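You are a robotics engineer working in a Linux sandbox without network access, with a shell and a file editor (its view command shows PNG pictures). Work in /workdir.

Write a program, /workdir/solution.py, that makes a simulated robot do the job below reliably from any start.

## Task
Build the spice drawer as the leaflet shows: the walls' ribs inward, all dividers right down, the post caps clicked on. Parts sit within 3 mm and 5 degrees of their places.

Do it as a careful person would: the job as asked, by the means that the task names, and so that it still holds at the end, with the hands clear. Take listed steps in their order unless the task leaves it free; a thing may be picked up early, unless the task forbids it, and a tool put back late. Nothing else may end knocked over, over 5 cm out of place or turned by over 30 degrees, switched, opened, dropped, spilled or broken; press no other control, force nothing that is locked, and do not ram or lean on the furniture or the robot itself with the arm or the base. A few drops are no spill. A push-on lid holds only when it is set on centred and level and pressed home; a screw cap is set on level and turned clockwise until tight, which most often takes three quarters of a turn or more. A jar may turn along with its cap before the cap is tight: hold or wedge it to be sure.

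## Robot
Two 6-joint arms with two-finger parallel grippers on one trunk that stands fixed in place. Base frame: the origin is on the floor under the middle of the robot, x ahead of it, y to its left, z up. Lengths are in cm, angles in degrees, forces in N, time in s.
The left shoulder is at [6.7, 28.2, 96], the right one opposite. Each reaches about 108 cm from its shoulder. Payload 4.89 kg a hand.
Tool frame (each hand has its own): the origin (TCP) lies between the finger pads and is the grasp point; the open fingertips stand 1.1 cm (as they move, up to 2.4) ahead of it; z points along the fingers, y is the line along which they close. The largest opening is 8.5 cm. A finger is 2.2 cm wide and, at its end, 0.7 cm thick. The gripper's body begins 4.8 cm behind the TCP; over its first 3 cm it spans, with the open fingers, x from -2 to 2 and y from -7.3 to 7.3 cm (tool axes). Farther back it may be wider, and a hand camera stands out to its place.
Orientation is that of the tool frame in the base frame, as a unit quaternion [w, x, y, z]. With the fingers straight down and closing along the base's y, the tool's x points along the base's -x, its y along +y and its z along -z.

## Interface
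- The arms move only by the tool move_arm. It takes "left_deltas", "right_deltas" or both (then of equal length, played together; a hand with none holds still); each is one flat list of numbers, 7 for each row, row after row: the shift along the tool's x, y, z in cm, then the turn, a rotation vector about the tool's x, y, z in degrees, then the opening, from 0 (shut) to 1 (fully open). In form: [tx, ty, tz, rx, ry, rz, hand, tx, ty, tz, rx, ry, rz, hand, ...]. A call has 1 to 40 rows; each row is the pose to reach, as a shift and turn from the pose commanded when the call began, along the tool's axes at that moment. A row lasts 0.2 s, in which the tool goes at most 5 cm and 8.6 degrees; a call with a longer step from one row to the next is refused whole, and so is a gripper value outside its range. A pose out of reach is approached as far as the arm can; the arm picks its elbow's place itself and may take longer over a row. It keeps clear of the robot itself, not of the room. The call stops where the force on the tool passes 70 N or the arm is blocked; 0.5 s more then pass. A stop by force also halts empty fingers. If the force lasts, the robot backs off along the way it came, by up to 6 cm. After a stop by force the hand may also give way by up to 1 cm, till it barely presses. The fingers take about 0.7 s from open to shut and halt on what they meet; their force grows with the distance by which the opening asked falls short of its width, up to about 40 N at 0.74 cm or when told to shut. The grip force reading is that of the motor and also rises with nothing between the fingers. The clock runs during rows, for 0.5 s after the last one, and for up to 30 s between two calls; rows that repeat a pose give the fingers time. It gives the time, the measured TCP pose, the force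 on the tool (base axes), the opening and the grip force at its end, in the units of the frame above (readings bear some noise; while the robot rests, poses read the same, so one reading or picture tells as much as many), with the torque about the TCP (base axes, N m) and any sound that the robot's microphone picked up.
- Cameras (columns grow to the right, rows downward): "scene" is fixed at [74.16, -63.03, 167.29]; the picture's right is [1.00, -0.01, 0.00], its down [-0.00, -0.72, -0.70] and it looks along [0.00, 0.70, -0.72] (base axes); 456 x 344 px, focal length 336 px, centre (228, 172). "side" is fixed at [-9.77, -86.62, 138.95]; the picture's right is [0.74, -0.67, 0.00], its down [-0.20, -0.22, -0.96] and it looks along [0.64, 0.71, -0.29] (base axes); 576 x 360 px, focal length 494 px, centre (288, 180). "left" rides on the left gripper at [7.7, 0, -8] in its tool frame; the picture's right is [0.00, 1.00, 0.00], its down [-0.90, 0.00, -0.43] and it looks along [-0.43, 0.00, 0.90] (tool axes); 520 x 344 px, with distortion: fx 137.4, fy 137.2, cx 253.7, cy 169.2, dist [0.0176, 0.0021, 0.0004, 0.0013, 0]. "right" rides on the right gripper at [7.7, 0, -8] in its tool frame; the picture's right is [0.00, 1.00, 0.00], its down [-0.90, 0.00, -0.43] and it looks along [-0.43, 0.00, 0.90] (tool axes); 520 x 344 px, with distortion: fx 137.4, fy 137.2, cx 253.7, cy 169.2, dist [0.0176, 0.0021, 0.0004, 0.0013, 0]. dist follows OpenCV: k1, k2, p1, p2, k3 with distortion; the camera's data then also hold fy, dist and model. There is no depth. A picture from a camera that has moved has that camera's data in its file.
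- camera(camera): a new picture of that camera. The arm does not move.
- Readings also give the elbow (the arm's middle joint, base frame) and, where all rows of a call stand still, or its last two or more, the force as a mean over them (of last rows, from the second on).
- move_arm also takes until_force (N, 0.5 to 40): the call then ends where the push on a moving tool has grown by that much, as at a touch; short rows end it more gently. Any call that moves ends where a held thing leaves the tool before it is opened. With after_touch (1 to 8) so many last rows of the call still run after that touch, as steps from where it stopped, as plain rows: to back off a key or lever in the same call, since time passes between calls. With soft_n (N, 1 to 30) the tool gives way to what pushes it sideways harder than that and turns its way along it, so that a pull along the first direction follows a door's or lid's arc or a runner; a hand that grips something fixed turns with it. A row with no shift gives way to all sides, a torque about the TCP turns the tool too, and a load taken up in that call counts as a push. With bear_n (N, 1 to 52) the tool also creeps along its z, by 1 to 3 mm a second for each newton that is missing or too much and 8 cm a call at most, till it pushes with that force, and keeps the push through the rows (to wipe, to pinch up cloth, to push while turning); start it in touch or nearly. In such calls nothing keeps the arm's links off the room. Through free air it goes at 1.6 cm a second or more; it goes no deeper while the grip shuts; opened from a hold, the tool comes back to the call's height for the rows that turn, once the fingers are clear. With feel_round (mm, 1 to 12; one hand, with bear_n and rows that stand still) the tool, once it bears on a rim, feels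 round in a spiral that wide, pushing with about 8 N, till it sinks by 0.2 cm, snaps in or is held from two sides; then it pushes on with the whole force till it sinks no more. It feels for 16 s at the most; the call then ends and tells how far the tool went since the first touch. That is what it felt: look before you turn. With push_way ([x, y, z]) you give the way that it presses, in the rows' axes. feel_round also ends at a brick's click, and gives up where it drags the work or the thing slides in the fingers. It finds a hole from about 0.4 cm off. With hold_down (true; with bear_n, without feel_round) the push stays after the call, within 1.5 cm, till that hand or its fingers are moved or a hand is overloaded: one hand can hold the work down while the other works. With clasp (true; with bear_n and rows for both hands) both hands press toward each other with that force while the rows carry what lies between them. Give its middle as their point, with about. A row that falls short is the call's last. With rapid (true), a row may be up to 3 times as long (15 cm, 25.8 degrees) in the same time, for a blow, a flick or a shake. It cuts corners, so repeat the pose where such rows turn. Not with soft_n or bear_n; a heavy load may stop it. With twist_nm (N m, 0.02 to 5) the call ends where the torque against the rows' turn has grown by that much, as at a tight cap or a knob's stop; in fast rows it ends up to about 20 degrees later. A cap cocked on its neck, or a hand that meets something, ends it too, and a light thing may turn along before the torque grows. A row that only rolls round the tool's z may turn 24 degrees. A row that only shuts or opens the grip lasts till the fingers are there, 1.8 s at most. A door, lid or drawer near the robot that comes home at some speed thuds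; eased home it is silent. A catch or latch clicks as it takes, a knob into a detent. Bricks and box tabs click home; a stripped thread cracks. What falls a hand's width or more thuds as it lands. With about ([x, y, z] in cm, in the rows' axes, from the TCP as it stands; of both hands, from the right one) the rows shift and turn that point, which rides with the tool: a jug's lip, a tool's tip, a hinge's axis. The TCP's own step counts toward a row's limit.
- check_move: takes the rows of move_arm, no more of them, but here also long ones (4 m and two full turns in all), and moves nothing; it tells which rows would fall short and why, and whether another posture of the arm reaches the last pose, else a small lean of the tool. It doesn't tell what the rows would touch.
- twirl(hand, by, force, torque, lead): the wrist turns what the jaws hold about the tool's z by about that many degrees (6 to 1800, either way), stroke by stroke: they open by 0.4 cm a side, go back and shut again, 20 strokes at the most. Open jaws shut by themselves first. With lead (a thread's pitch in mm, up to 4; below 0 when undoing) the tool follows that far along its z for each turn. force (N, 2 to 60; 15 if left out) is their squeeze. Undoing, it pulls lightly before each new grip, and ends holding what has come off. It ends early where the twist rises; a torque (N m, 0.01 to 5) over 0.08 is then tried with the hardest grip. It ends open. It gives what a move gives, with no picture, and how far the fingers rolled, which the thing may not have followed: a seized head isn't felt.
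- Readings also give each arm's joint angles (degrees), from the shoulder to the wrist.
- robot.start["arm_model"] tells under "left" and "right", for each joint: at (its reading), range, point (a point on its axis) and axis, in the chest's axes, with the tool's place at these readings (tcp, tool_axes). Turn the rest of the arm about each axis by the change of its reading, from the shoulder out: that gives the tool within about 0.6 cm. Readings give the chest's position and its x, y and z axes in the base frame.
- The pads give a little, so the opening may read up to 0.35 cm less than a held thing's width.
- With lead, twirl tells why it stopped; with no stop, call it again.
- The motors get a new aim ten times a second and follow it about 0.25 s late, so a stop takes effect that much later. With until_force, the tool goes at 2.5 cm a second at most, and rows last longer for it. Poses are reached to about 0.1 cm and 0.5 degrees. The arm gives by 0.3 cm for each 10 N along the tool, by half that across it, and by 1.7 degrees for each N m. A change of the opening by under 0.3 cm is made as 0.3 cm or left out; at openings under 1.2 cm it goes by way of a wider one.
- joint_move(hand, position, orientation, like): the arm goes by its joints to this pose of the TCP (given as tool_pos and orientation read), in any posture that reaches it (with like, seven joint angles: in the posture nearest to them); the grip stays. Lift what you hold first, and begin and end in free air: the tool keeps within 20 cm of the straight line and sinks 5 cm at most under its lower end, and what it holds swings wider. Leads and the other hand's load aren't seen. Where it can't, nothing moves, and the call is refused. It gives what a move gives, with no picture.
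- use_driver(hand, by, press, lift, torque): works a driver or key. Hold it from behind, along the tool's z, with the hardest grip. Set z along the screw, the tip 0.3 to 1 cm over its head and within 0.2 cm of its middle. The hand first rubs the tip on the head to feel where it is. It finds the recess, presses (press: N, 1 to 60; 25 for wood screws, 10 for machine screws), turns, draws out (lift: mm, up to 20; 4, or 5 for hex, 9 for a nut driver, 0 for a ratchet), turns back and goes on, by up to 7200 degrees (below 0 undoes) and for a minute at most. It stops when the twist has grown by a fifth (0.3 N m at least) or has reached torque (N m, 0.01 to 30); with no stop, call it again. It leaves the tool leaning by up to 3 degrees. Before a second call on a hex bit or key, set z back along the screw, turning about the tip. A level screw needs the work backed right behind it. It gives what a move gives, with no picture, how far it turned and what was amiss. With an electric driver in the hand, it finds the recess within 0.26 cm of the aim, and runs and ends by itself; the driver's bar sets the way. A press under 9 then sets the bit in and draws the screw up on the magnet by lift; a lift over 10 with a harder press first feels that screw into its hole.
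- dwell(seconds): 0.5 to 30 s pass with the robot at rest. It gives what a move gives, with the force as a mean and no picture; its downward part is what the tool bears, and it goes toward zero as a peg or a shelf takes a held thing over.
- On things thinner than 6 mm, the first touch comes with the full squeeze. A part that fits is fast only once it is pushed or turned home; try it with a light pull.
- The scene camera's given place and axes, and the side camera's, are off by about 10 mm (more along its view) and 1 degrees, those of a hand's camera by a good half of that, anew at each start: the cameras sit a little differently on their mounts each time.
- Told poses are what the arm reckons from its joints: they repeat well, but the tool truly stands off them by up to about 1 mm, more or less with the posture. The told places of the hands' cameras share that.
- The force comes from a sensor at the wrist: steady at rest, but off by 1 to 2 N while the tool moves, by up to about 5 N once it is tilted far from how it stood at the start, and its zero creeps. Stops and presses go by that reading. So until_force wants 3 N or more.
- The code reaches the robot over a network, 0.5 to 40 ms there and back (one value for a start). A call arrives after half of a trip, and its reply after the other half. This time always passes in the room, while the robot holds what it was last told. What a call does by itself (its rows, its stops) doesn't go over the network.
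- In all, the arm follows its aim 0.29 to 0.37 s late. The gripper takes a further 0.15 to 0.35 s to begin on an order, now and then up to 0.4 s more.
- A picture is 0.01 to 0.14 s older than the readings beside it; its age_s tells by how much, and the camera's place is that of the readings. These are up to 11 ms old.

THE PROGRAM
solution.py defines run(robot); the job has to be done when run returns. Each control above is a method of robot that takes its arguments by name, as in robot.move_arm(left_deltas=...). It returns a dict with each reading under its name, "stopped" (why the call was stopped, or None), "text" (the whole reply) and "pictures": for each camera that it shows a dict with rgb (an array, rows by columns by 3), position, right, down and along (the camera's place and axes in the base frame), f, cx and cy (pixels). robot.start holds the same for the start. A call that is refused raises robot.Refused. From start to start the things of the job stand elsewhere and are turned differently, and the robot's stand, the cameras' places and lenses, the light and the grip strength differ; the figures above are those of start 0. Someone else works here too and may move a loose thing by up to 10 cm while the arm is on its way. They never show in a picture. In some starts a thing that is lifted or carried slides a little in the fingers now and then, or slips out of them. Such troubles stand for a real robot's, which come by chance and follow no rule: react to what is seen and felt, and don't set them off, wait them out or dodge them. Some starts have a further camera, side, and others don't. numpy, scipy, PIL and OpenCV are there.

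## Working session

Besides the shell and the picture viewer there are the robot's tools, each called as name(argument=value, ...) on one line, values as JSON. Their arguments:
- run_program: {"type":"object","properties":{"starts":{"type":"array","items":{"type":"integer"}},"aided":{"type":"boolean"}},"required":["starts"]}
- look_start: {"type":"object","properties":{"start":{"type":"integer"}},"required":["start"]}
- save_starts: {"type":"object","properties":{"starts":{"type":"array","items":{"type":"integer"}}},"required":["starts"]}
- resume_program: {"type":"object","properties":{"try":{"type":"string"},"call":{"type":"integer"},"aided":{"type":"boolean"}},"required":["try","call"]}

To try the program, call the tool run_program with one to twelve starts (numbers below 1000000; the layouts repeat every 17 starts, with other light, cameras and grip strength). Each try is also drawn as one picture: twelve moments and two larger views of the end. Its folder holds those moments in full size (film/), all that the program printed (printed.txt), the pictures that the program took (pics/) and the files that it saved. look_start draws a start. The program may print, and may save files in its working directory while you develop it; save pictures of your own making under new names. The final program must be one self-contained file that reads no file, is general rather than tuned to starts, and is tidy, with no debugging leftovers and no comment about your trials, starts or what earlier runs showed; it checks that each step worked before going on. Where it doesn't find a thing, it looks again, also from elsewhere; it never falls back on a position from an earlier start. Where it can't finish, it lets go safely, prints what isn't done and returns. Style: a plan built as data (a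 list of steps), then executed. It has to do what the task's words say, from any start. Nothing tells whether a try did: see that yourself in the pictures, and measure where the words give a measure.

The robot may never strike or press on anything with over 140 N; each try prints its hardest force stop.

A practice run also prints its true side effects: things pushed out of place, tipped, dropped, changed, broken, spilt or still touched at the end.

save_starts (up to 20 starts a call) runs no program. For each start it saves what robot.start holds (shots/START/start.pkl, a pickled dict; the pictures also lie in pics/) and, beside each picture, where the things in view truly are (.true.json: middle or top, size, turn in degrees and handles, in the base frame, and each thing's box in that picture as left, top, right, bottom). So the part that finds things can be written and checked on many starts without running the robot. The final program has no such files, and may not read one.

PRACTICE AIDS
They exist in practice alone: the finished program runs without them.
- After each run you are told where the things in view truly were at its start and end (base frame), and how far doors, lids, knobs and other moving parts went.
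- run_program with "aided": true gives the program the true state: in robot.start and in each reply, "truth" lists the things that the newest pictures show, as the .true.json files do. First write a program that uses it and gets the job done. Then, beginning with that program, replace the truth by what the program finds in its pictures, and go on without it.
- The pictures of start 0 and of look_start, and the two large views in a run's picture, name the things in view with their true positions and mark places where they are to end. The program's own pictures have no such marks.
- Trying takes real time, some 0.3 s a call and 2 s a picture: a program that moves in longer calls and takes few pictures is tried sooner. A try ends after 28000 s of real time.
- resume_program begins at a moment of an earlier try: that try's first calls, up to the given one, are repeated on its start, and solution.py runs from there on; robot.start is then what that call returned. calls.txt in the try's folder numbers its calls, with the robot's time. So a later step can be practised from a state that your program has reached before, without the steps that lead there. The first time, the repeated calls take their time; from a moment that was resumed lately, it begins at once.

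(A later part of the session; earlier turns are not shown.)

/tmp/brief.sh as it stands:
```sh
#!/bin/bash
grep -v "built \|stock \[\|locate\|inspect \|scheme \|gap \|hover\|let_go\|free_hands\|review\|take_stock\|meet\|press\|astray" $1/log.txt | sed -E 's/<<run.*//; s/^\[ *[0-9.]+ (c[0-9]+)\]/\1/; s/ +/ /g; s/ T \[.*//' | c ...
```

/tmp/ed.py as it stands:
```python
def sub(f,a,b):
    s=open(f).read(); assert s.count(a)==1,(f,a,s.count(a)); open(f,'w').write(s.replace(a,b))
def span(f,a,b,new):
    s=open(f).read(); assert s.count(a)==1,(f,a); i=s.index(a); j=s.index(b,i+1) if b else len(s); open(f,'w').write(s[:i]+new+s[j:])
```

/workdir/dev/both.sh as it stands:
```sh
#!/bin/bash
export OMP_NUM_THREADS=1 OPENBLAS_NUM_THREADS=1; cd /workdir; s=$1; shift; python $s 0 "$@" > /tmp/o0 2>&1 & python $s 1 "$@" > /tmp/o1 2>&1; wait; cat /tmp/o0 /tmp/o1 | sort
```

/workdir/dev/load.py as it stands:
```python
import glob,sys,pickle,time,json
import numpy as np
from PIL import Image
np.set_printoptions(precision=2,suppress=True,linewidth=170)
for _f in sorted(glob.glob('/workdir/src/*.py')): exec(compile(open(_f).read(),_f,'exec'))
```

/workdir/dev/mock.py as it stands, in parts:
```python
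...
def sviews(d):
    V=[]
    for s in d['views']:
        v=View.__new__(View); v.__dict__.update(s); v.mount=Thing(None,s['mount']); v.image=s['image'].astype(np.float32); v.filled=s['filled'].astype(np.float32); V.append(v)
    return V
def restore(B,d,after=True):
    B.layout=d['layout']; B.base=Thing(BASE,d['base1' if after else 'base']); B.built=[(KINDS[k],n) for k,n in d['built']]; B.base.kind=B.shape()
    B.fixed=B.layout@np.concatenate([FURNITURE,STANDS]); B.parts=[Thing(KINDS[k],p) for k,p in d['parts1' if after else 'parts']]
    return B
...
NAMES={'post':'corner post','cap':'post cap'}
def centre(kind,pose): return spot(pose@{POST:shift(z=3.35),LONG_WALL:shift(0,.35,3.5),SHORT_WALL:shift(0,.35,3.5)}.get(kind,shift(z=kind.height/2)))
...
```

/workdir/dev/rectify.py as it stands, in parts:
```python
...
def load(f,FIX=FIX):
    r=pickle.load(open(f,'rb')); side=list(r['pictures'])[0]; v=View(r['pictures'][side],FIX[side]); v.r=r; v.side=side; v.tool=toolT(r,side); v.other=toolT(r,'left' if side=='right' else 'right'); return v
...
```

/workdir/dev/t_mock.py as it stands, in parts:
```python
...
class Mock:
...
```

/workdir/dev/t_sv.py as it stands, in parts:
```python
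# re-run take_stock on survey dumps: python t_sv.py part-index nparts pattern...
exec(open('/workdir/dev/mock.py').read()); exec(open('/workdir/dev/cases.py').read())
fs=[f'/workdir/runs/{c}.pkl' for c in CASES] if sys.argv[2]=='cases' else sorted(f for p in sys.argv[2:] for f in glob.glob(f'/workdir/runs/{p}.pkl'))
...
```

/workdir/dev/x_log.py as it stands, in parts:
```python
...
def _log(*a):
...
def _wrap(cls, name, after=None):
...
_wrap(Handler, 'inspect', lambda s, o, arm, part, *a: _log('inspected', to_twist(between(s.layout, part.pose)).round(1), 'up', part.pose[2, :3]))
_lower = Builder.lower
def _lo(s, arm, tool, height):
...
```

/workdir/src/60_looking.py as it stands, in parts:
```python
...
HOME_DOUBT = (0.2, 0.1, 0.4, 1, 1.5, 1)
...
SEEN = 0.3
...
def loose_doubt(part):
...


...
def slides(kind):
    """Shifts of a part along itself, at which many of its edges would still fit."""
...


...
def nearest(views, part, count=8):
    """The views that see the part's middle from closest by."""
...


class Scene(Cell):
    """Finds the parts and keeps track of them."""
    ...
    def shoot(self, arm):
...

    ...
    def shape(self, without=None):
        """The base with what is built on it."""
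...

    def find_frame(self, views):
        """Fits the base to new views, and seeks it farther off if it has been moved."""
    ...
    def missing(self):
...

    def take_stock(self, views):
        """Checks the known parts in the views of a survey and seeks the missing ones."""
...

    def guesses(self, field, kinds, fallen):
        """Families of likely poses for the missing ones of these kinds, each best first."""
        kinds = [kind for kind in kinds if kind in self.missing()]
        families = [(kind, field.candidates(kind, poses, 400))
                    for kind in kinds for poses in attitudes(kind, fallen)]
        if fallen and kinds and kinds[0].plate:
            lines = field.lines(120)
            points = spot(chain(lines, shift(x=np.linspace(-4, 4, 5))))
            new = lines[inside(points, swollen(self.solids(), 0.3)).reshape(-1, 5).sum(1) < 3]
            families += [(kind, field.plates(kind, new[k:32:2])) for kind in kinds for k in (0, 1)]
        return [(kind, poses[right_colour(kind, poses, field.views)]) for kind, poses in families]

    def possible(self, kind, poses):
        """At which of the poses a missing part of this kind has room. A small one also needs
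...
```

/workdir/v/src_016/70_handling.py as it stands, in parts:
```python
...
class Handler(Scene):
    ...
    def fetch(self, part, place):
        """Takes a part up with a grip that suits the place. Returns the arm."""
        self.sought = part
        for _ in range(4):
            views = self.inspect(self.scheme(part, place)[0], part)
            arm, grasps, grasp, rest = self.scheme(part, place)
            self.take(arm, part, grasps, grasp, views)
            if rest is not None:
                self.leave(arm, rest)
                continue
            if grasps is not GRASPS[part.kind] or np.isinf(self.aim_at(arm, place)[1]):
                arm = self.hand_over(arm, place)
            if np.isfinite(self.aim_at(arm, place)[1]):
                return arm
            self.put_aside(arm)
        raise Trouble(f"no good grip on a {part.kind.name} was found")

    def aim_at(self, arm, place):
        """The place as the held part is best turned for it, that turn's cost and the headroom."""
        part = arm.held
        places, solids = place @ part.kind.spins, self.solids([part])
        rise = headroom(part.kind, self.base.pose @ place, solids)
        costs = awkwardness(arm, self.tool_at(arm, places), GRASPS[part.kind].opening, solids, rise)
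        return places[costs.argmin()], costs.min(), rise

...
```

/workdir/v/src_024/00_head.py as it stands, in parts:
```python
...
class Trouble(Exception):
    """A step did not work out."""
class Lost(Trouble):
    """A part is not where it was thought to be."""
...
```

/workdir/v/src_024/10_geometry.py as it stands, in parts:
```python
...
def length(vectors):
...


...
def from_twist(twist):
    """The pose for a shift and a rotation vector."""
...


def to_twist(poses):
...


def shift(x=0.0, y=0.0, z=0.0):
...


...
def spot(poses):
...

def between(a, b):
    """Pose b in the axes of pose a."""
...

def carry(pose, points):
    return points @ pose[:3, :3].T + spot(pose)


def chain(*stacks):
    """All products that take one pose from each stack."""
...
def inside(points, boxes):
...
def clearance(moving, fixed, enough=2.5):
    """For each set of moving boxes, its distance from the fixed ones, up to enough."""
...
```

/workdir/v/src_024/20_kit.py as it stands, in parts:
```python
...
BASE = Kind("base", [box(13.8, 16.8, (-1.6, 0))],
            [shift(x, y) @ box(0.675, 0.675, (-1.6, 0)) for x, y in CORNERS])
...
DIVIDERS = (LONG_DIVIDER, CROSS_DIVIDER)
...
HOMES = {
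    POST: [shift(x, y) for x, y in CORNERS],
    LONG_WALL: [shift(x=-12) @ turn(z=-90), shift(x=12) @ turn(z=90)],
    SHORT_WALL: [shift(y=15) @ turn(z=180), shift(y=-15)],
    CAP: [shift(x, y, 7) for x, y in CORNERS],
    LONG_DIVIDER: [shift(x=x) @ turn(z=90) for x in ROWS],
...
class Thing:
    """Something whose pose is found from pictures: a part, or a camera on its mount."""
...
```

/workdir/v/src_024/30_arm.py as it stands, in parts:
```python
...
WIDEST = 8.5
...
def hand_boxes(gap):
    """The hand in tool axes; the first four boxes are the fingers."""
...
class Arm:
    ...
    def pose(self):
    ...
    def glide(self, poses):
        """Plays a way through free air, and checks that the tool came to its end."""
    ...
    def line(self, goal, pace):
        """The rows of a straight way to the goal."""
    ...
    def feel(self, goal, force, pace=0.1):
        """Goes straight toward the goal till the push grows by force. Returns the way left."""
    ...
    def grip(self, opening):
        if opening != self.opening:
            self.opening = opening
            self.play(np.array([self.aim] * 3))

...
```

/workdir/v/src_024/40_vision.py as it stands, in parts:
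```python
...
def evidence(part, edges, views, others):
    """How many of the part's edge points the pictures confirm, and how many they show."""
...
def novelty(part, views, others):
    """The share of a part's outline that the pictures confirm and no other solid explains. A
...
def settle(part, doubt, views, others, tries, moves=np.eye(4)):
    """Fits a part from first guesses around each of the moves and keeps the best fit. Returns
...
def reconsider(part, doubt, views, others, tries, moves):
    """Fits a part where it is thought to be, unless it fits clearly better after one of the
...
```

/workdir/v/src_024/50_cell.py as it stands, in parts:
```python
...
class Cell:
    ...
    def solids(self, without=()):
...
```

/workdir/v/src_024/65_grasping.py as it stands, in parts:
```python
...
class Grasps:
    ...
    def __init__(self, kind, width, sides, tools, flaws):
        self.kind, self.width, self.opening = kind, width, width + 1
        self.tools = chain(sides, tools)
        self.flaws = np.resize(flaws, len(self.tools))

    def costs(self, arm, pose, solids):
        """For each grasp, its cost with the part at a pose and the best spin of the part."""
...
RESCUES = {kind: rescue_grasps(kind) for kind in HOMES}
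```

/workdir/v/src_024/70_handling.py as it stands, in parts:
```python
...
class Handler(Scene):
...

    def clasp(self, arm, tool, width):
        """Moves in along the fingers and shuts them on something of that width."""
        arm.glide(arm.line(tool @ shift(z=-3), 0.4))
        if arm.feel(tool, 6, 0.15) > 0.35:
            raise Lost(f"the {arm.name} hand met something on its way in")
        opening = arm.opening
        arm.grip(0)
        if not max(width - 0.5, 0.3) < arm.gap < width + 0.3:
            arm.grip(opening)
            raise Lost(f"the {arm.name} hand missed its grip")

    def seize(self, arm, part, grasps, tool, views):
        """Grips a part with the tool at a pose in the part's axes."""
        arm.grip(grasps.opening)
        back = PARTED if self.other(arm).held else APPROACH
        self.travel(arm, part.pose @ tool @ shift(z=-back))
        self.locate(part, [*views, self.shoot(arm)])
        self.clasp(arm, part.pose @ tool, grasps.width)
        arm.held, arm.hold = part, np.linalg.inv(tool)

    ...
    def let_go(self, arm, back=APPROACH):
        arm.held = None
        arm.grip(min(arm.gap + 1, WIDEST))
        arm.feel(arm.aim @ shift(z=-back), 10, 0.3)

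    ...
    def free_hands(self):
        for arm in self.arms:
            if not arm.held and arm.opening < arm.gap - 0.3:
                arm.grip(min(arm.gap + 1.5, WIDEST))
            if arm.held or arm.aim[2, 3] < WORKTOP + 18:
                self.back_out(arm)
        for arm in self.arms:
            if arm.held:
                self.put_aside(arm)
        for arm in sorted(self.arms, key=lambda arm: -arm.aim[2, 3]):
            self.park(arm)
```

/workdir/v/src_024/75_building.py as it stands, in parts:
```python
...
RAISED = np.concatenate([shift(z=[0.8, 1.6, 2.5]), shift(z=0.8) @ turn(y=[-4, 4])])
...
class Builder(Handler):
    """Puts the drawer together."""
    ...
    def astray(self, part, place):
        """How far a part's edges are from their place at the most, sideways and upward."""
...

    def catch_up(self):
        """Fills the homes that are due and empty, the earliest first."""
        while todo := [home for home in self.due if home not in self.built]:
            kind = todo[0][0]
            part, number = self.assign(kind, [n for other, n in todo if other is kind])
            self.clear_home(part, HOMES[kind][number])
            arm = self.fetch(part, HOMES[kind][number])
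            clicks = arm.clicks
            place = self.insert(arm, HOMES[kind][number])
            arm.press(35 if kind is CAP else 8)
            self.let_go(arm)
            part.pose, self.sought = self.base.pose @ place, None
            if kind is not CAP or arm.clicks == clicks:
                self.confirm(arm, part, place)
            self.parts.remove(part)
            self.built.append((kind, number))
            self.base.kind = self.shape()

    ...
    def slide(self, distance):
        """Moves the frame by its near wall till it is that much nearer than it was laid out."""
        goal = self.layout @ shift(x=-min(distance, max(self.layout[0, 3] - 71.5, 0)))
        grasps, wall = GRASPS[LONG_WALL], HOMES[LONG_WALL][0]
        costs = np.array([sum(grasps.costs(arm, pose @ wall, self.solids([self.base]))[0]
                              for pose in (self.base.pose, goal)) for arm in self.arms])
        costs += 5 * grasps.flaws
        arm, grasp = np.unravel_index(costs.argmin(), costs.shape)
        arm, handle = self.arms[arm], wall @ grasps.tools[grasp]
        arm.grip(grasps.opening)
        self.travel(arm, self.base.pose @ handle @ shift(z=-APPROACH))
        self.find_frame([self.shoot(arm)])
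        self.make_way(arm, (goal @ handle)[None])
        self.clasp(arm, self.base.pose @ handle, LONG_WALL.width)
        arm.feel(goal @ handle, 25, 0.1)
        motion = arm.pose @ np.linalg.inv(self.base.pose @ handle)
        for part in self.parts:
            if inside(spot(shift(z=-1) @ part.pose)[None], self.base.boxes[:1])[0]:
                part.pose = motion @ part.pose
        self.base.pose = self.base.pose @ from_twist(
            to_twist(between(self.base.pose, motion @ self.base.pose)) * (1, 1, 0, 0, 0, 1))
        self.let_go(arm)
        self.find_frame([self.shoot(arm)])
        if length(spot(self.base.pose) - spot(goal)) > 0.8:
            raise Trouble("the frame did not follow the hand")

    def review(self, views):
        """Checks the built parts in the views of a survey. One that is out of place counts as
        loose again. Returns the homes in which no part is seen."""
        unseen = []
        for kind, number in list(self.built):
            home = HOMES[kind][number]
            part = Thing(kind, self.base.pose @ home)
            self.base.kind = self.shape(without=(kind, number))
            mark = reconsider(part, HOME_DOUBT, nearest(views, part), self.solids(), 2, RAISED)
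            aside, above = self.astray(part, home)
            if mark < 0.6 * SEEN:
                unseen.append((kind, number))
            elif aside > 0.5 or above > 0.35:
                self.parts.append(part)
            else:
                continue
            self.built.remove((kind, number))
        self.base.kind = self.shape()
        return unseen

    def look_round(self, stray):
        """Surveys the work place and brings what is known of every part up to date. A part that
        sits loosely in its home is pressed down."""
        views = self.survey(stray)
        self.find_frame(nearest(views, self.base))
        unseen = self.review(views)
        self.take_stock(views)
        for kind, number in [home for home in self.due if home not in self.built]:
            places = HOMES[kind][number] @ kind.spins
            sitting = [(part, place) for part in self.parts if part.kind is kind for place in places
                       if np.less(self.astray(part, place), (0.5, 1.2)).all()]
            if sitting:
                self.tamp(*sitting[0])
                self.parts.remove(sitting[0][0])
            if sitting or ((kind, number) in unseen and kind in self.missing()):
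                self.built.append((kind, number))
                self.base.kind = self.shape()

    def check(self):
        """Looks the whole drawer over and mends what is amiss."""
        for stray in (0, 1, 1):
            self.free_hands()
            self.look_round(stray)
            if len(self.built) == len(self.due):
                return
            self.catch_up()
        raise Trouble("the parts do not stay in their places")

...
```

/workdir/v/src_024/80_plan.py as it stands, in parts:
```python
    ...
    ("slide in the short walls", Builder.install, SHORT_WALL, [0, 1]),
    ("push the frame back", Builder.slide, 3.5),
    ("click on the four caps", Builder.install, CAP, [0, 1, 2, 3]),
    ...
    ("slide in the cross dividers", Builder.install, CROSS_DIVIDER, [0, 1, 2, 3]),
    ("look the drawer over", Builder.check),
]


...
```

```bash
cd /workdir; export OMP_NUM_THREADS=1 OPENBLAS_NUM_THREADS=1; cat > dev/t_tmp.py <<'E'
exec(open('/workdir/dev/mock.py').read())
name=sys.argv[1]
d=pickle.load(open(f'/workdir/runs/{name}.pkl','rb')); V=sviews(d); B=restore(Builder(Mock(0)),d,False); B.base.pose=d['base1']
_r=Scene.reinstate
def r(s,doubted,views):
    print('accepted',s.parts[-1].kind.name,s.parts[-1].middle)
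    for part in doubted:
        print('  doubted',part.kind.name,part.middle,evidence(part, part.kind.edges, nearest(views, part), s.solids()),evidence(part, part.kind.outline, views, s.solids()),s.possible(part.kind,part.pose[None]))
        q=copy.copy(part); m=reconsider(q,loose_doubt(q),nearest(views,q),s.solids(),2,slides(q.kind)); print('     refit',q.middle,q.pose[2,:3],m,evidence(q, q.kind.edges, nearest(views, q), s.solids()))
    _r(s,doubted,views)
Scene.reinstate=r
B.take_stock(V)
E
python dev/t_tmp.py 024_start131/s0525 > /tmp/a0 & python dev/t_tmp.py 024_start131/s0571 > /tmp/a1; wait; cut -c1-1200 /tmp/a0 | head -60; echo; cut -c1-1200 /tmp/a1 | head -50
```

```text
accepted short wall [ 83.72 -16.33  97.04]
  doubted cross divider [ 89.45 -16.23  94.14] (np.float64(15.513269154075918), 88) (np.float64(21.26273103254087), 98) [ True]
     refit [ 89.52 -15.87  94.13] [ 0.   -0.07  1.  ] 0.5322507824808459 (np.float64(50.031522786929095), 93)
accepted cross divider [98.1  12.97 96.36]
  doubted cross divider [ 89.45 -16.23  94.14] (np.float64(15.513269154075918), 88) (np.float64(21.26273103254087), 98) [False]
     refit [ 89.52 -15.87  94.13] [ 0.   -0.07  1.  ] 0.5322507824808459 (np.float64(50.031522786929095), 93)
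```

```bash
cd /workdir; cat > /tmp/e1.py <<'E'
exec(open('/tmp/ed.py').read())
f='src/60_looking.py'
span(f,'''        for part in doubted:
''','    def guesses(','''        for part in map(copy.copy, doubted):
            near, others = nearest(views, part), self.solids()
            settle(part, loose_doubt(part), near, others, 2)
            confirmed, shown = evidence(part, part.kind.edges, near, others)
            if confirmed >= SEEN * shown and self.possible(part.kind, part.pose[None])[0]:
                self.parts.append(part)

''')
E
python /tmp/e1.py; time dev/both.sh dev/t_sv.py '024_start131/s05*' '024_start131/s06*'; ls runs/024_start136/s*.pkl; /tmp/brief.sh runs/024_start136 | grep -n "" | sed -n '/c8[0-9][0-9]/p' | head -60
```

```text
024_start131/s0525 40 missing [] short wall:0.1/q0.60,0.45/up0.00 cross divider:0.1/q0.53,0.37/up1.00
024_start131/s0571 44 missing ['short wall'] cross divider:6.3/q0.42,0.33/up0.85
024_start131/s0646 48 missing [] cross divider:6.3/q0.38,0.03/up0.85 short wall:0.1/q0.65,0.36/up0.00 cross divider:30.2/q0.40,0.36/up-0.03
024_start131/s0686 37 missing [] cross divider:0.6/q0.62,0.49/up0.99 cross divider:6.4/q0.37,0.04/up0.93 cross divider:32.6/q0.55,0.32/up0.14 short wall:0.1/q0.64,0.34/up-0.01
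runs/024_start136/s0046.pkl
runs/024_start136/s0113.pkl
runs/024_start136/s0410.pkl
runs/024_start136/s0711.pkl
runs/024_start136/s0861.pkl
runs/024_start136/s0952.pkl
runs/024_start136/s1181.pkl
runs/024_start136/s1258.pkl
runs/024_start136/s1303.pkl
runs/024_start136/s1345.pkl
205:c803 insert right [ 0. -8.76 0. ]
206:c810 measure 3 part [ 0.02 -0.07 -0.04 -1.22 0.22 0.05] base [ 0.01 -0. -0.12] q 0.62 0.46 rel [ 0.04 -8.79 7.93]
207:c812 STOP DROP: the held thing left the tool [[70.22, -0.74, 103.52]]
208:c812 !! Lost a cross divider slipped out of the right hand
209:c812 recover
210:c861 install cross divider [0,1,2,3]
211:c861 -> right set 0 x-2.9 z2.1 t-0 rest None
212:c865 inspected [ 7.1 -32.3 -1. 0.1 0.2 0. ] up [-0. 0. 1.]
213:c865 -> right set 0 x-2.9 z2.1 t-0 rest None
214:c865 take right cross divider@[ 84.26 -24.35 91.58] G 32 [v,v]
215:c872 insert right [ 0. -2.92 0. ]
216:c878 measure 3 part [ 0.03 -0.08 0.1 -1.48 0.02 0.1 ] base [ 0.02 0.03 -0.01] q 0.65 0.46 rel [-0.05 -3.02 8.19]
217:c884 feel 8 left 0.43 F [-0.7, 0.2, 3.0]
218:c884 lower 7.5 pitch [0.17 0.17 0.17 0.17 0.06] -> None
219:c893 measure 3 part [-0.07 0.09 0.05 0.4 -0.23 -0.22] base [-0. 0.04 -0.03] q 0.71 0.46 rel [-0.06 -2.87 0.06]
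220:c893 -> right set 0 x-2.9 z2.1 t-8 rest None
221:c898 inspected [ 7.2 -21.4 -1.1 0.4 0.3 0.1] up [-0. 0.01 1. ]
222:c898 -> right set 0 x2.9 z2.1 t8 rest None
223:c898 take right cross divider@[ 84.34 -13.49 91.54] G 59 [v,v]
real	1m29.064s
user	2m42.389s
sys	0m5.870s
```

```bash
cd /workdir; export OMP_NUM_THREADS=1 OPENBLAS_NUM_THREADS=1; cat > dev/t_home.py <<'E'
exec(open('/workdir/dev/mock.py').read())
fs=sorted(f for p in sys.argv[2:] for f in glob.glob(f'/workdir/runs/{p}.pkl'))
for f in fs[int(sys.argv[1])::2]:
    d=pickle.load(open(f,'rb')); V=sviews(d); B=restore(Builder(Mock(0)),d,False); B.base.pose=d['base1']
    out=[]
    if not B.parts and not B.built: continue
    for kind in set(B.missing()):
        for n,h in enumerate(HOMES[kind]):
            if (kind,n) in B.built: continue
            part=Thing(kind,B.base.pose@h); near,others=nearest(V,part),B.solids()
            m=reconsider(part,HOME_DOUBT,near,others,2,RAISED); nv=novelty(part,near,others)
            T=[np.array(x['centre']) for x in d['truth'] if x['name']==NAMES.get(kind.name,kind.name)]
            e=length(np.array(T)-centre(kind,part.pose)).min() if T else 99
            out.append(f"{kind.name}{n}: q{m:.2f} n{nv:.2f} e{e:.1f}")
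    if B.built:
        kind,n=B.built[-1]; B.built.pop(); B.base.kind=B.shape()
        part=Thing(kind,B.base.pose@HOMES[kind][n]); near,others=nearest(V,part),B.solids()
        m=reconsider(part,HOME_DOUBT,near,others,2,RAISED); nv=novelty(part,near,others)
        out.append(f"| POS {kind.name}{n}: q{m:.2f} n{nv:.2f}")
    print(f[14:-4],*out,flush=True)
E
time dev/both.sh dev/t_home.py '024_*/s*' '023_*/s*'
```

```text
023_start127/s0394 short wall0: q0.12 n0.05 e29.1 | POS short wall1: q0.66 n0.46
023_start127/s0569 cap3: q0.20 n0.16 e30.3 | POS cap2: q0.52 n0.25
023_start127/s0887 | POS cross divider2: q0.76 n0.38
023_start128/s0125 cap0: q0.16 n0.13 e37.9 cap1: q0.13 n0.10 e59.3 cap2: q0.08 n0.06 e23.8 cap3: q0.09 n0.07 e51.8
023_start128/s0189 cap0: q0.14 n0.09 e37.6 cap1: q0.21 n0.14 e59.5 cap2: q0.09 n0.07 e22.6 cap3: q0.11 n0.08 e51.8
023_start128/s0915 | POS cross divider2: q0.68 n0.32
023_start129/s0734 | POS cross divider2: q0.74 n0.35
023_start130/s0747 | POS cross divider2: q0.67 n0.32
024_start131/s0159 post0: q0.14 n0.13 e24.1 post1: q0.14 n0.12 e22.7 post2: q0.69 n0.61 e0.1 post3: q0.21 n0.15 e13.3
024_start131/s0306 long wall0: q0.13 n0.09 e37.2 long wall1: q0.19 n0.14 e32.5 | POS post3: q0.70 n0.62
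024_start131/s0348 long wall0: q0.15 n0.09 e37.4 long wall1: q0.16 n0.10 e32.7 | POS post3: q0.71 n0.63
024_start131/s0525 short wall0: q0.11 n0.03 e45.4 short wall1: q0.13 n0.10 e18.5 | POS long wall1: q0.68 n0.49
024_start131/s0571 short wall0: q0.12 n0.09 e45.5 short wall1: q0.10 n0.03 e18.5 | POS long wall1: q0.67 n0.49
024_start131/s0646 short wall0: q0.12 n0.03 e29.3 | POS short wall1: q0.67 n0.47
024_start131/s0686 short wall0: q0.16 n0.13 e29.6 | POS short wall1: q0.66 n0.48
024_start131/s0726 short wall0: q0.15 n0.11 e29.4 | POS short wall1: q0.65 n0.47
024_start132/s0153 post0: q0.10 n0.09 e20.4 post1: q0.18 n0.16 e23.3 post2: q0.24 n0.15 e11.5 post3: q0.22 n0.16 e4.8
024_start132/s0394 long wall1: q0.22 n0.17 e23.3 | POS long wall0: q0.72 n0.51
024_start132/s0501 cap0: q0.15 n0.10 e29.2 cap1: q0.17 n0.02 e57.7 cap2: q0.15 n0.13 e33.5 cap3: q0.17 n0.08 e60.0 short wall0: q0.12 n0.03 e52.2 short wall1: q0.14 n0.05 e24.7 | POS long wall1: q0.63 n0.46
024_start132/s0800 long divider1: q0.17 n0.09 e6.5 long divider2: q0.10 n0.04 e5.8 | POS long divider0: q0.62 n0.42
024_start132/s1040 | POS cross divider2: q0.69 n0.32
024_start133/s0150 post0: q0.62 n0.54 e0.1 post1: q0.18 n0.15 e22.2 post2: q0.22 n0.15 e6.7 post3: q0.21 n0.15 e8.8
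024_start133/s0490 cap1: q0.20 n0.05 e60.4 cap2: q0.15 n0.13 e29.0 cap3: q0.20 n0.16 e57.4 | POS cap0: q0.52 n0.25
024_start133/s0656 cap0: q0.15 n0.06 e24.0 long divider0: q0.09 n0.03 e6.0 long divider1: q0.12 n0.06 e10.7 | POS long divider2: q0.64 n0.41
024_start133/s0913 | POS cross divider1: q0.74 n0.34
024_start134/s0149 post0: q0.17 n0.13 e28.0 post1: q0.15 n0.15 e12.9 post2: q0.23 n0.15 e6.3 post3: q0.16 n0.10 e11.8
024_start134/s0361 long wall1: q0.20 n0.15 e18.5 post0: q0.13 n0.12 e2.6 | POS long wall0: q0.69 n0.50
024_start134/s0431 long wall0: q0.51 n0.00 e0.1 long wall1: q0.23 n0.17 e17.2 | POS post0: q0.66 n0.58
024_start134/s0532 long wall0: q0.20 n0.12 e16.8 long wall1: q0.23 n0.20 e12.4 | POS post3: q0.70 n0.61
024_start134/s0829 cap3: q0.16 n0.12 e29.9 | POS cap2: q0.48 n0.18
024_start134/s0912 long divider0: q0.13 n0.05 e5.5 long divider1: q0.11 n0.04 e6.7 long divider2: q0.13 n0.06 e9.4 | POS cap3: q0.49 n0.22
024_start134/s1115 cross divider1: q0.19 n0.04 e6.3 cross divider2: q0.21 n0.05 e6.3 cross divider3: q0.16 n0.04 e11.6 | POS cross divider0: q0.70 n0.33
024_start134/s1205 cross divider2: q0.20 n0.05 e5.9 cross divider3: q0.19 n0.05 e5.8 | POS cross divider1: q0.73 n0.34
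024_start134/s1350 | POS cross divider3: q0.75 n0.36
024_start135/s0214 post1: q0.17 n0.15 e24.1 post2: q0.68 n0.59 e0.1 | POS post3: q0.74 n0.66
024_start135/s0351 long wall1: q0.25 n0.21 e23.4 | POS long wall0: q0.71 n0.49
024_start135/s0596 cap0: q0.16 n0.06 e30.5 | POS cap3: q0.54 n0.27
024_start135/s0760 long divider0: q0.11 n0.03 e5.8 long divider1: q0.15 n0.06 e11.6 | POS long divider2: q0.72 n0.49
024_start135/s1001 cross divider1: q0.24 n0.11 e6.4 | POS cross divider3: q0.54 n0.26
024_start135/s1091 | POS cross divider1: q0.78 n0.36
024_start136/s0113 cap0: q0.15 n0.09 e38.1 cap1: q0.13 n0.10 e63.8 cap2: q0.08 n0.06 e30.8 cap3: q0.09 n0.07 e59.6
024_start136/s0410 | POS long wall0: q0.64 n0.45
024_start136/s0711 long divider0: q0.14 n0.07 e6.2 long divider2: q0.12 n0.04 e11.6 | POS long divider1: q0.67 n0.49
024_start136/s0861 cross divider0: q0.19 n0.06 e11.9 cross divider1: q0.18 n0.03 e5.6 cross divider2: q0.19 n0.03 e17.6 cross divider3: q0.69 n0.33 e0.1 | POS long divider2: q0.69 n0.47
024_start136/s0952 cross divider0: q0.17 n0.06 e4.1 cross divider2: q0.19 n0.04 e7.1 cross divider3: q0.69 n0.33 e0.1 | POS cross divider1: q0.68 n0.31
024_start136/s1181 cross divider2: q0.20 n0.04 e6.3 cross divider3: q0.51 n0.21 e0.2 | POS cross divider0: q0.73 n0.31
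024_start136/s1258 cross divider3: q0.71 n0.34 e0.1 | POS cross divider2: q0.70 n0.33
024_start136/s1303 cross divider3: q0.69 n0.34 e0.1 | POS cross divider2: q0.78 n0.36
024_start136/s1345 cross divider3: q0.72 n0.34 e0.1 | POS cross divider2: q0.75 n0.36
real	0m31.299s
user	0m59.433s
sys	0m1.246s
```

```bash
cd /workdir; grep -n "c3[6-9][0-9]\]" runs/024_start134/log.txt | grep -v "built \|stock" | cut -c1-220 | head -40; grep -h "meet at" runs/*/log.txt | sed 's/.*tool//' | sort | uniq -c | sort -rn | head -30
```

```text
168:[ 727.2 c361]  review <20>
176:[ 727.2 c361] install long wall [1]
177:[ 727.2 c361]  scheme long wall@[82.6  22.03 95.95] [12.  0.  0.]
178:[ 727.2 c361]   -> right set 0 x-5.8 z5.2 t-40 rest None
179:[ 727.2 c361]  inspect right long wall@[82.6  22.03 95.95]
180:[ 765.3 c365]   locate [-0. -0. -0.  0.  0. -0.] q 0.47 [23.32 48.  ]
181:[ 765.3 c365]   inspected [ 5.3 19.   3.3 19.7 -3.5 72.2] up [0.23 0.22 0.95]
182:[ 765.3 c365]  scheme long wall@[82.64 22.06 95.89] [12.  0.  0.]
183:[ 765.3 c365]   -> left set 3 x-6.3 z3.3 t48 rest None
184:[ 765.3 c365]  take left long wall@[82.64 22.06 95.89] G 662 [v,v]
185:[ 777.4 c369]   locate [ 0.02  0.01  0.06  0.11 -0.03 -0.01] q 0.49 [21.83 38.  ]
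186:[ 783.6 c372]   gap 6.92 31.0 F [0.5, -0.9, 5.3]
187:[ 786.6 c373]  hand_over left [12.  0.  0.]
188:[ 786.6 c373]   meeting left [12.  0.  0.]
189:[ 786.6 c373]    meet at [ 62.43  13.01 107.59] [-0.33 -0.46 -0.82] tool [3.25 0.   6.52] [-0.14  0.   -0.99]
190:[ 792.5 c374]   inspect right long wall@[ 68.95  11.74 105.54] 3 A
191:[ 803.6 c380]    locate [ 0.    0.   -0.    0.01 -0.    0.  ] q 0.61 [28.94 38.  ]
192:[ 803.6 c380]    inspected [ -8.5   8.9  12.8  37.2 -21.  -20.7] up [0.22 0.64 0.74]
193:[ 810.7 c383]   locate [-0.    0.    0.    0.01  0.05 -0.04] q 0.63 [29.91 41.  ]
194:[ 816.9 c386]   gap 1.53 30.7 F [2.3, 1.0, 2.0]
195:[ 818.8 c387]   !! Lost the right hand missed its grip
196:[ 818.8 c387] recover
197:[ 818.8 c387]  free_hands
198:[ 820.6 c388]   STOP stopped in row 8 (left hand): the held thing left the tool; the commanded pose is now the measured one [[63.31, 14.26, 109.77]]
199:[ 820.6 c388]   !! Lost a long wall slipped out of the left hand
200:[ 820.6 c388] recover
201:[ 820.6 c388]  free_hands
      3  [6.16 0.   4.52] [-0.14  0.   -0.99]
      2  [5.82 0.   6.55] [ 0.  0. -1.]
      2  [-8.73  0.    4.54] [ 0.  0. -1.]
      1  [3.25 0.   6.52] [-0.14  0.   -0.99]
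      1  [0.67 0.   6.45] [-0.28  0.   -0.96]
      1  [-7.64  0.    6.84] [ 0.74 -0.   -0.67]
      1  [-7.39  0.    7.08] [ 0.64 -0.   -0.77]
      1  [-7.39  0.    7.08] [ 0.64  0.   -0.77]
      1  [-7.12  0.    6.18] [ 0.53  0.   -0.85]
      1  [-6.82  0.    6.34] [ 0.41 -0.   -0.91]
      1  [-2.91  0.    6.55] [ 0.  0. -1.]
      1  [-2.91  0.    4.54] [-0.  0. -1.]
      1  [-1.3   0.    6.18] [ 0.53 -0.   -0.85]
      1  [-0.37  0.21  2.91] [ 0.27 -0.15 -0.95]
      1  [-0.    0.    4.54] [ 0.  0. -1.]
      1  [ 3.25 -0.    4.52] [-0.14  0.   -0.99]
```

```bash
cd /workdir; export OMP_NUM_THREADS=1 OPENBLAS_NUM_THREADS=1; python -c "
exec(open('dev/load.py').read())
print({k.name:[len(g.tools) for g in RESCUES[k]] for k in HOMES})"
cat > /tmp/e1.py <<'E'
exec(open('/tmp/ed.py').read())
f='src/65_grasping.py'
sub(f,'''        self.tools = chain(sides, tools)
        self.flaws = np.resize(flaws, len(self.tools))
''','''        tools = chain(sides, tools)
        free = clearance(tools[:, None] @ hand_boxes(self.opening), kind.solids) > 0.1
        self.tools, self.flaws = tools[free], np.resize(flaws, len(tools))[free]
''')
f='src/70_handling.py'
span(f,'    def clasp(self','    def seize(','''    def clasp(self, arm, tool, width):
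        """Moves in along the fingers and shuts them on something of that width. Where that
        fails, draws the hand back the way it came."""
        start, opening = arm.aim, arm.opening
        arm.glide(arm.line(tool @ shift(z=-3), 0.4))
        if arm.feel(tool, 6, 0.15) < 0.35:
            arm.grip(0)
            if max(width - 0.5, 0.3) < arm.gap < width + 0.3:
                return
            arm.grip(max(opening, arm.gap + 1))
        arm.feel(start, 10, 0.3)
        raise Lost(f"the {arm.name} hand missed its grip")

''')
sub(f,'arm.grip(min(arm.gap + 1, WIDEST))','arm.grip(arm.gap + 1)')
sub(f,'arm.grip(min(arm.gap + 1.5, WIDEST))','arm.grip(arm.gap + 1.5)')
sub('src/30_arm.py','''            self.opening = opening
''','''            self.opening = min(opening, WIDEST)
''')
f='src/75_building.py'
sub(f,'''        while todo := [home for home in self.due if home not in self.built]:
''','''        while todo := self.vacant():
''')
sub(f,'''    def catch_up(self):
        """Fills the homes that are due and empty, the earliest first."""
''','''    def vacant(self):
        return [home for home in self.due if home not in self.built]

    def catch_up(self):
        """Fills the homes that are due and empty, the earliest first."""
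''')
sub(f,'''    def look_round(self, stray):
''','''    def search_homes(self, views):
        """Takes on the missing dividers that have dropped into their homes."""
        for kind, number in self.vacant():
            if kind in DIVIDERS and kind in self.missing():
                part = Thing(kind, self.base.pose @ HOMES[kind][number])
                near, others = nearest(views, part), self.solids()
                mark = reconsider(part, HOME_DOUBT, near, others, 2, RAISED)
                if mark > 1.3 * SEEN and novelty(part, near, others) > SEEN / 2:
                    self.parts.append(part)

    def look_round(self, stray):
''')
sub(f,'''        self.take_stock(views)
        for kind, number in [home for home in self.due if home not in self.built]:
''','''        self.search_homes(views)
        self.take_stock(views)
        for kind, number in self.vacant():
''')
sub(f,'''            if len(self.built) == len(self.due):
''','''            if not self.vacant():
''')
E
python /tmp/e1.py;  python -c "
exec(open('dev/load.py').read())
print({k.name:[len(g.tools) for g in RESCUES[k]] for k in HOMES})"; cat dev/t_mock.py | head -120
```

```text
{'post': [357, 357], 'long wall': [364, 364, 308, 924], 'short wall': [364, 364, 308, 924], 'cap': [34, 34, 10], 'long divider': [182, 182, 308, 924], 'cross divider': [182, 182, 308, 924]}
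{'post': [327, 324], 'long wall': [140, 72, 166, 844], 'short wall': [186, 124, 196, 856], 'cap': [34, 34, 10], 'long divider': [150, 150, 280, 844], 'cross divider': [156, 156, 288, 864]}
__name__='x'; exec(open('/workdir/dev/t_plan.py').read())
import traceback
class Mock:
    Refused=KeyError
    def __init__(s,n):
        s.start=pickle.load(open(f'/workdir/shots/{n}/start.pkl','rb')); s.T={a:Arm(s,a).pose for a in('left','right')}; s.t=0; s.B=None; s.width=0
    def move_arm(s,**k):
        a='left' if 'left_deltas' in k else 'right'; r=np.array(k[a+'_deltas']).reshape(-1,7); P=s.T[a]@from_twist(r[:,:6])
        d=to_twist(between(np.array([s.T[a],*P[:-1]]),P)); assert length(d[:,:3]).max()<5 and length(d[:,3:]).max()<8.6,d
        s.T[a]=P[-1]; s.t+=.2*len(r)+.5; q=Rotation.from_matrix(P[-1][:3,:3]).as_quat()
        return {a+'_tool_pos':spot(P[-1]),a+'_orientation':np.roll(q,1),a+'_finger_gap':r[-1,6]*8.5 or s.width,'stopped':None,'clock':s.t,'text':'heard: snap'}
    def camera(s,camera):
        p=dict(s.start['pictures'][camera]); C=s.T[camera]@CAMERA
        p.update(right=C[:3,0],down=C[:3,1],along=C[:3,2],position=spot(C)); return {'pictures':{camera:p}}
class MB(Builder):
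    def get_bearings(s):
        S=scene(s.n); s.base,s.layout,s.fixed,s.parts=S.base,S.layout,S.fixed,S.parts
        for p in s.parts: p.pose=shift(z=max(91-lowest(p.boxes),0))@p.pose
        for a in s.arms: s.park(a); s.shoot(a)
    def locate(s,*a): pass
    def measure(s,part,doubt,views,*a):
        if len(views)<2: s.notes.append(f'1view:{part.kind.name}')
        return 1
    def find_frame(s,*a): pass
    def check(s): pass
    def clasp(s,arm,tool,width): s.robot.width=width; super().clasp(arm,tool,width)
    def route(s,arm,goal,count):
        t=time.time(); r=super().route(arm,goal,count); s.rt+=time.time()-t
        if r is not None: s.counts[count]=s.counts.get(count,0)+1
        elif count>0: s.counts[-count]=s.counts.get(-count,0)+1
        return r
for arg in sys.argv[1:]:
    n,seed=map(int,(arg+':0').split(':')[:2]); B=MB(Mock(n)); B.n=n; B.random=np.random.default_rng(seed); B.notes=[]; B.counts={}; B.rt=0; t=time.time()
    try:
        for w,a,*d in PLAN: getattr(B,a.__name__)(*d)
    except Trouble as e:
        B.notes.append(f'FAIL {w}: {e} {[f.name for f in traceback.extract_tb(e.__traceback__)][1:]}')
        tb=e.__traceback__
        while tb.tb_next: tb=tb.tb_next
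        L=tb.tb_frame.f_locals
        if 'goal' in L and 'arm' in L: B.notes.append(f"from {spot(L['arm'].aim)} to {spot(L['goal'])} room {B.room(L['arm'],np.array([L['arm'].aim,L['goal']]))} alone {B.room(L['arm'],np.array([L['arm'].aim,L['goal']]),True)} other {spot(B.other(L['arm']).aim)}")
    print(arg,'robot',round(B.robot.t),'cpu',round(time.time()-t),'route',round(B.rt),B.counts,B.notes,flush=True)
```

```bash
cd /workdir; ls runs/023_start129 | grep -v "^m0\|^s0" ; ls runs/023_start129/film; grep -n "slide" -A12 runs/023_start129/log.txt | grep -v "locate\|scheme\|inspect" | cut -c1-170 | head -40
```

```text
calls.txt
film
film.png
log.txt
pics
printed.txt
solution.py
00_0s.png
01_40s.png
02_107s.png
03_167s.png
04_238s.png
05_332s.png
06_506s.png
07_701s.png
08_921s.png
09_1079s.png
10_1264s.png
11_1455s.png
128:[ 481.8 c240] slide 10
129-[ 496.7 c246]  gap 0.8 34.6 F [-0.7, -0.6, 0.6]
130-[ 500.5 c247]  let_go left
131-[ 505.5 c250] install long wall [1]
133-[ 505.5 c250]   -> left set 0 x0.0 z4.1 t8 rest None
138-[ 511.3 c254]   -> left set 0 x0.0 z4.1 t8 rest None
139-[ 511.3 c254]  take left long wall@[84.41 43.73 91.57] G 46 [v,v]
--
187:[ 695.9 c345] slide 3.50
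188-[ 706.6 c350]  gap 0.8 35.6 F [-0.1, -0.7, 0.8]
189-[ 708.6 c351]  let_go left
190-[ 713.6 c354] install cap [0,1,2,3]
192-[ 713.6 c354]   -> left set 0 x0.1 z0.4 t-6 rest None
197-[ 723.7 c358]   -> left set 0 x0.1 z0.4 t-6 rest None
198-[ 723.7 c358]  take left cap@[68.61  2.95 92.68] G 7 [v,v]
```

View /workdir/runs/023_start129/film.png

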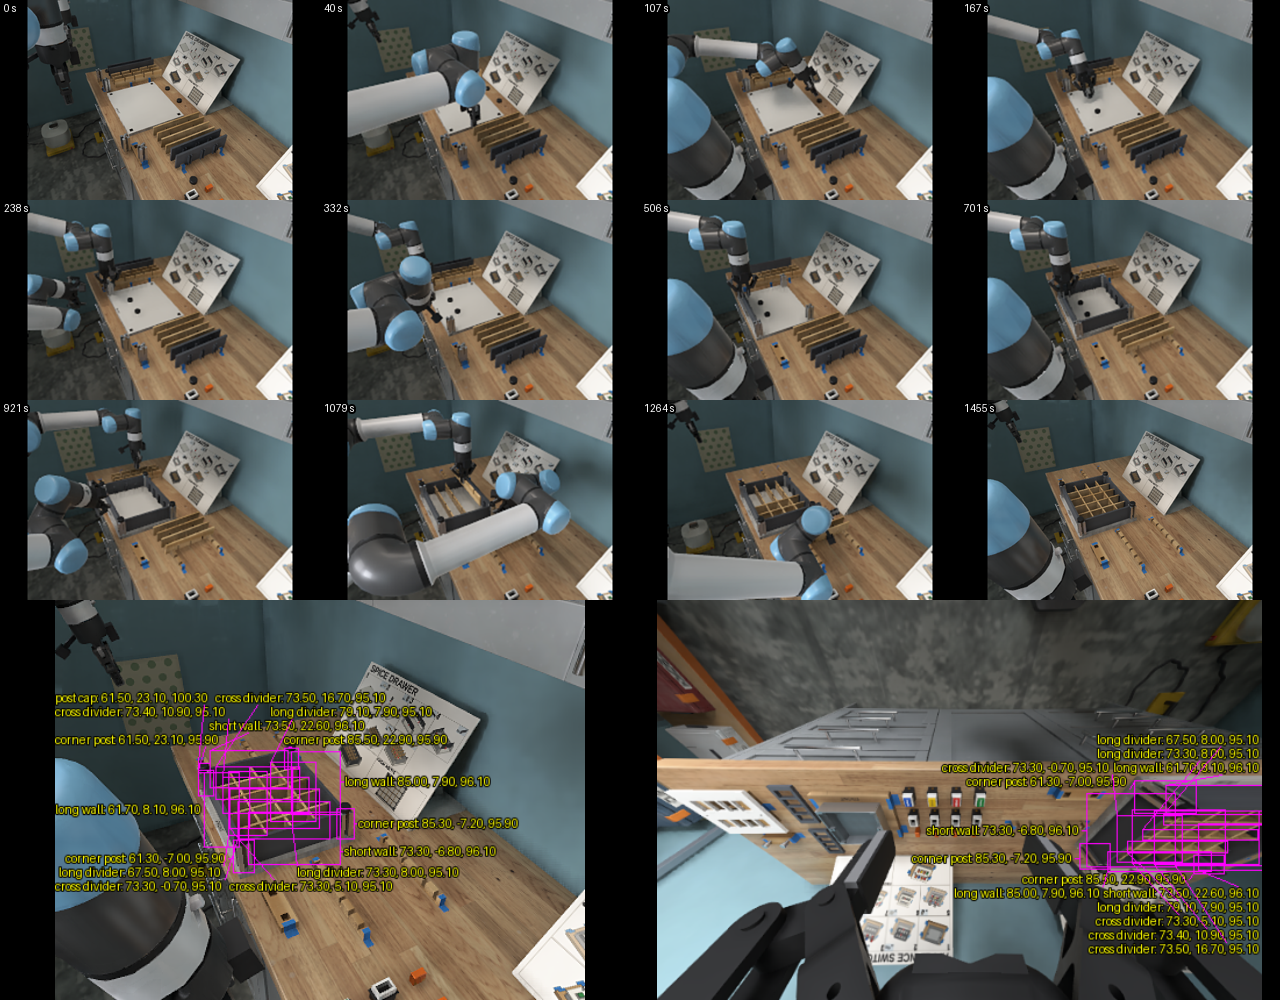

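```bash
cd /workdir; export OMP_NUM_THREADS=1 OPENBLAS_NUM_THREADS=1; cat > /tmp/e1.py <<'E'
exec(open('/tmp/ed.py').read())
sub('src/10_geometry.py','''def carry(pose, points):''','''def toward(a, b):
    """Pose a, moved in its own plane as near to pose b as can be."""
    return a @ from_twist(to_twist(between(a, b)) * (1, 1, 0, 0, 0, 1))


def carry(pose, points):''')
f='src/75_building.py'
span(f,'        arm.feel(goal @ handle, 25, 0.1)','    def review(','''        for _ in range(4):
            if self.shove(arm, goal) < 0.1:
                break
        self.let_go(arm)
        self.find_frame([self.shoot(arm)])
        if length(spot(self.base.pose) - spot(goal)) > 0.5:
            raise Trouble("the frame did not follow the hand")

    def shove(self, arm, goal):
        """Moves the gripped frame toward a pose, with what lies on it. Returns how far its
        edges are then seen to be from there."""
        before, grip = self.base.pose, between(arm.pose, self.base.pose)
        arm.feel(toward(before, goal) @ between(before, arm.aim), 25, 0.1)
        self.base.pose = toward(before, arm.pose @ grip)
        for part in self.parts:
            if inside(spot(shift(z=-1) @ part.pose)[None], before @ BASE.solids)[0]:
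                part.pose = self.base.pose @ between(before, part.pose)
        self.find_frame([self.shoot(arm)])
        return self.astray(Thing(BASE, goal), np.eye(4))[0]

''')
f='src/80_plan.py'
sub(f,'''    ("push the frame back", Builder.slide, 3.5),''','''    ("push the frame part of the way back", Builder.slide, 3.5),''')
sub(f,'''Builder.check),
''','''Builder.check),
    ("push the drawer back to where the base lay", Builder.slide, 0),
''')
sub('dev/x_log.py','''_lower = Builder.lower''','''_wrap(Builder, 'shove', lambda s, o, arm, goal: _log('shoved', round(o, 2), to_twist(between(goal, s.base.pose)), 'F', arm.reply[arm.name + '_wrist_force'], 'T', arm.reply[arm.name + '_ft_torque']))
_lower = Builder.lower''')
E
python /tmp/e1.py; tail -5 runs/023_start129/calls.txt; tail -3 runs/023_start129/log.txt | cut -c1-200; ls runs/023_start129/s*.pkl;  ls runs/023_start130/s*.pkl; tail -3 runs/023_start130/calls.txt; /tmp/res.sh 023_start129/s0734 12 1
```

```text
730 1447.4 s move_arm
731 1447.4 s camera
732 1449.5 s move_arm
733 1449.5 s camera
734 1454.8 s move_arm
[1454.8 c734]  stock [] []
[1454.8 c734] free_hands
[1454.8 c734] END real 1754 pics 220
runs/023_start129/s0046.pkl
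runs/023_start129/s0734.pkl
runs/023_start130/s0046.pkl
runs/023_start130/s0747.pkl
745 1547.8 s move_arm
746 1547.9 s camera
747 1553.3 s move_arm
2156 solution.py
```

resume_program(try="023_start129", call=734, aided=true)

```text
start 129: the program ran to its end; ended at 1476 s after 15 calls; force stops 0; side effects: none; picture: runs/025_start129/film.png
truly, at the start (base frame, cm): corner post middle [64.7, 28.2, 95.5], turned -158.0 degrees; corner post middle [60.0, -15.5, 95.5], turned -85.0 degrees; corner post middle [63.8, 39.0, 95.9], turned -90.0 degrees; corner post middle [63.8, -23.0, 95.9], turned -90.0 degrees; long wall middle [84.3, 40.6, 95.1], turned 0.0 degrees; short wall middle [84.3, -28.3, 95.1], turned 180.0 degrees; long wall middle [84.3, 44.2, 95.1], turned 0.0 degrees; short wall middle [84.3, -31.9, 95.1], turned 180.0 degrees; long divider middle [84.3, 29.5, 94.1], turned 0.0 degrees; long divider middle [84.3, 33.1, 94.1], turned 0.0 degrees; long divider middle [84.3, 36.7, 94.1], turned 0.0 degrees; cross divider middle [84.3, -13.5, 94.1], turned 0.0 degrees; cross divider middle [84.3, -17.1, 94.1], turned 0.0 degrees; cross divider middle [84.3, -20.7, 94.1], turned 0.0 degrees; cross divider middle [84.3, -24.3, 94.1], turned 0.0 degrees; post cap middle [70.9, 50.6, 91.6], turned 40.0 degrees
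truly, at the end (base frame, cm): corner post middle [89.4, 22.9, 95.9], turned -90.0 degrees; corner post middle [65.2, -7.0, 95.9], turned -93.0 degrees; corner post middle [65.3, 23.0, 95.9], turned 2.0 degrees; corner post middle [89.2, -7.2, 95.9], turned 0.0 degrees; long wall middle [65.7, 8.0, 96.1], turned -90.0 degrees; short wall middle [77.4, 22.6, 96.1], turned 180.0 degrees; long wall middle [88.9, 7.9, 96.1], turned 90.0 degrees; short wall middle [77.3, -6.8, 96.1], turned 0.0 degrees; long divider middle [83.1, 7.9, 95.1], turned -90.0 degrees; long divider middle [77.3, 7.9, 95.1], turned 90.0 degrees; long divider middle [71.5, 8.0, 95.1], turned 90.0 degrees; cross divider middle [77.4, 5.1, 95.1], turned 0.0 degrees; cross divider middle [77.4, 10.9, 95.1], turned 0.0 degrees; cross divider middle [77.4, 16.7, 95.1], turned 0.0 degrees; cross divider middle [77.4, -0.7, 95.1], turned 0.0 degrees; post cap middle [65.3, 23.0, 100.3], turned 71.0 degrees
c15 END real 1385
```

```bash
cd /workdir; cut -c1-200 runs/025_start129/log.txt; python - <<'E'
import pickle,numpy as np
np.set_printoptions(precision=3,suppress=True)
for s in '023_start129/s0046','023_start130/s0046','023_start127/s0046','023_start128/s0046':
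  d=pickle.load(open(f'/workdir/runs/{s}.pkl','rb')); L=d['layout']; print(L[:3,3],np.degrees(np.arctan2(L[1,0],L[0,0])),[t['centre'] for t in d['truth'] if 'divider' in t['name']][::3])
E
```

```text
[   0.0 c2] slide 0
[1466.7 c8]  gap 0.8 35.3 F [-0.3, -1.1, 1.0]
[1466.7 c8]  shove left [77.37  7.9  92.61]
[1469.6 c10]   shoved 0.57 [-0.55 -0.05 -0.06 -0.08  0.02  0.06] F [-11.1, -0.3, 3.2] T [0.16, 0.4, -0.01]
[1469.6 c10]  shove left [77.37  7.9  92.61]
[1471.2 c12]   shoved 0.06 [ 0.01 -0.04 -0.08 -0.08  0.01 -0.05] F [-9.2, -1.8, 2.1] T [0.13, 0.48, 0.0]
[1471.2 c12]  let_go left
[1476.4 c15] END real 1385
[77.37   7.905 92.611] -0.05194691330071801 [[84.3, 29.5, 94.1], [84.3, -13.5, 94.1], [84.3, -24.3, 94.1]]
[82.295 -2.039 92.608] -0.10518528649545661 [[89.3, 19.5, 94.1], [89.3, -23.5, 94.1], [89.3, -34.3, 94.1]]
[82.233  2.915 92.611] -0.03145872711002205 [[89.3, 24.5, 94.1], [89.3, -18.5, 94.1], [89.3, -29.3, 94.1]]
[77.363  2.918 92.611] -0.043044551700072174 [[84.5, 24.5, 94.1], [84.3, -18.5, 94.1], [84.3, -29.3, 94.1]]
```

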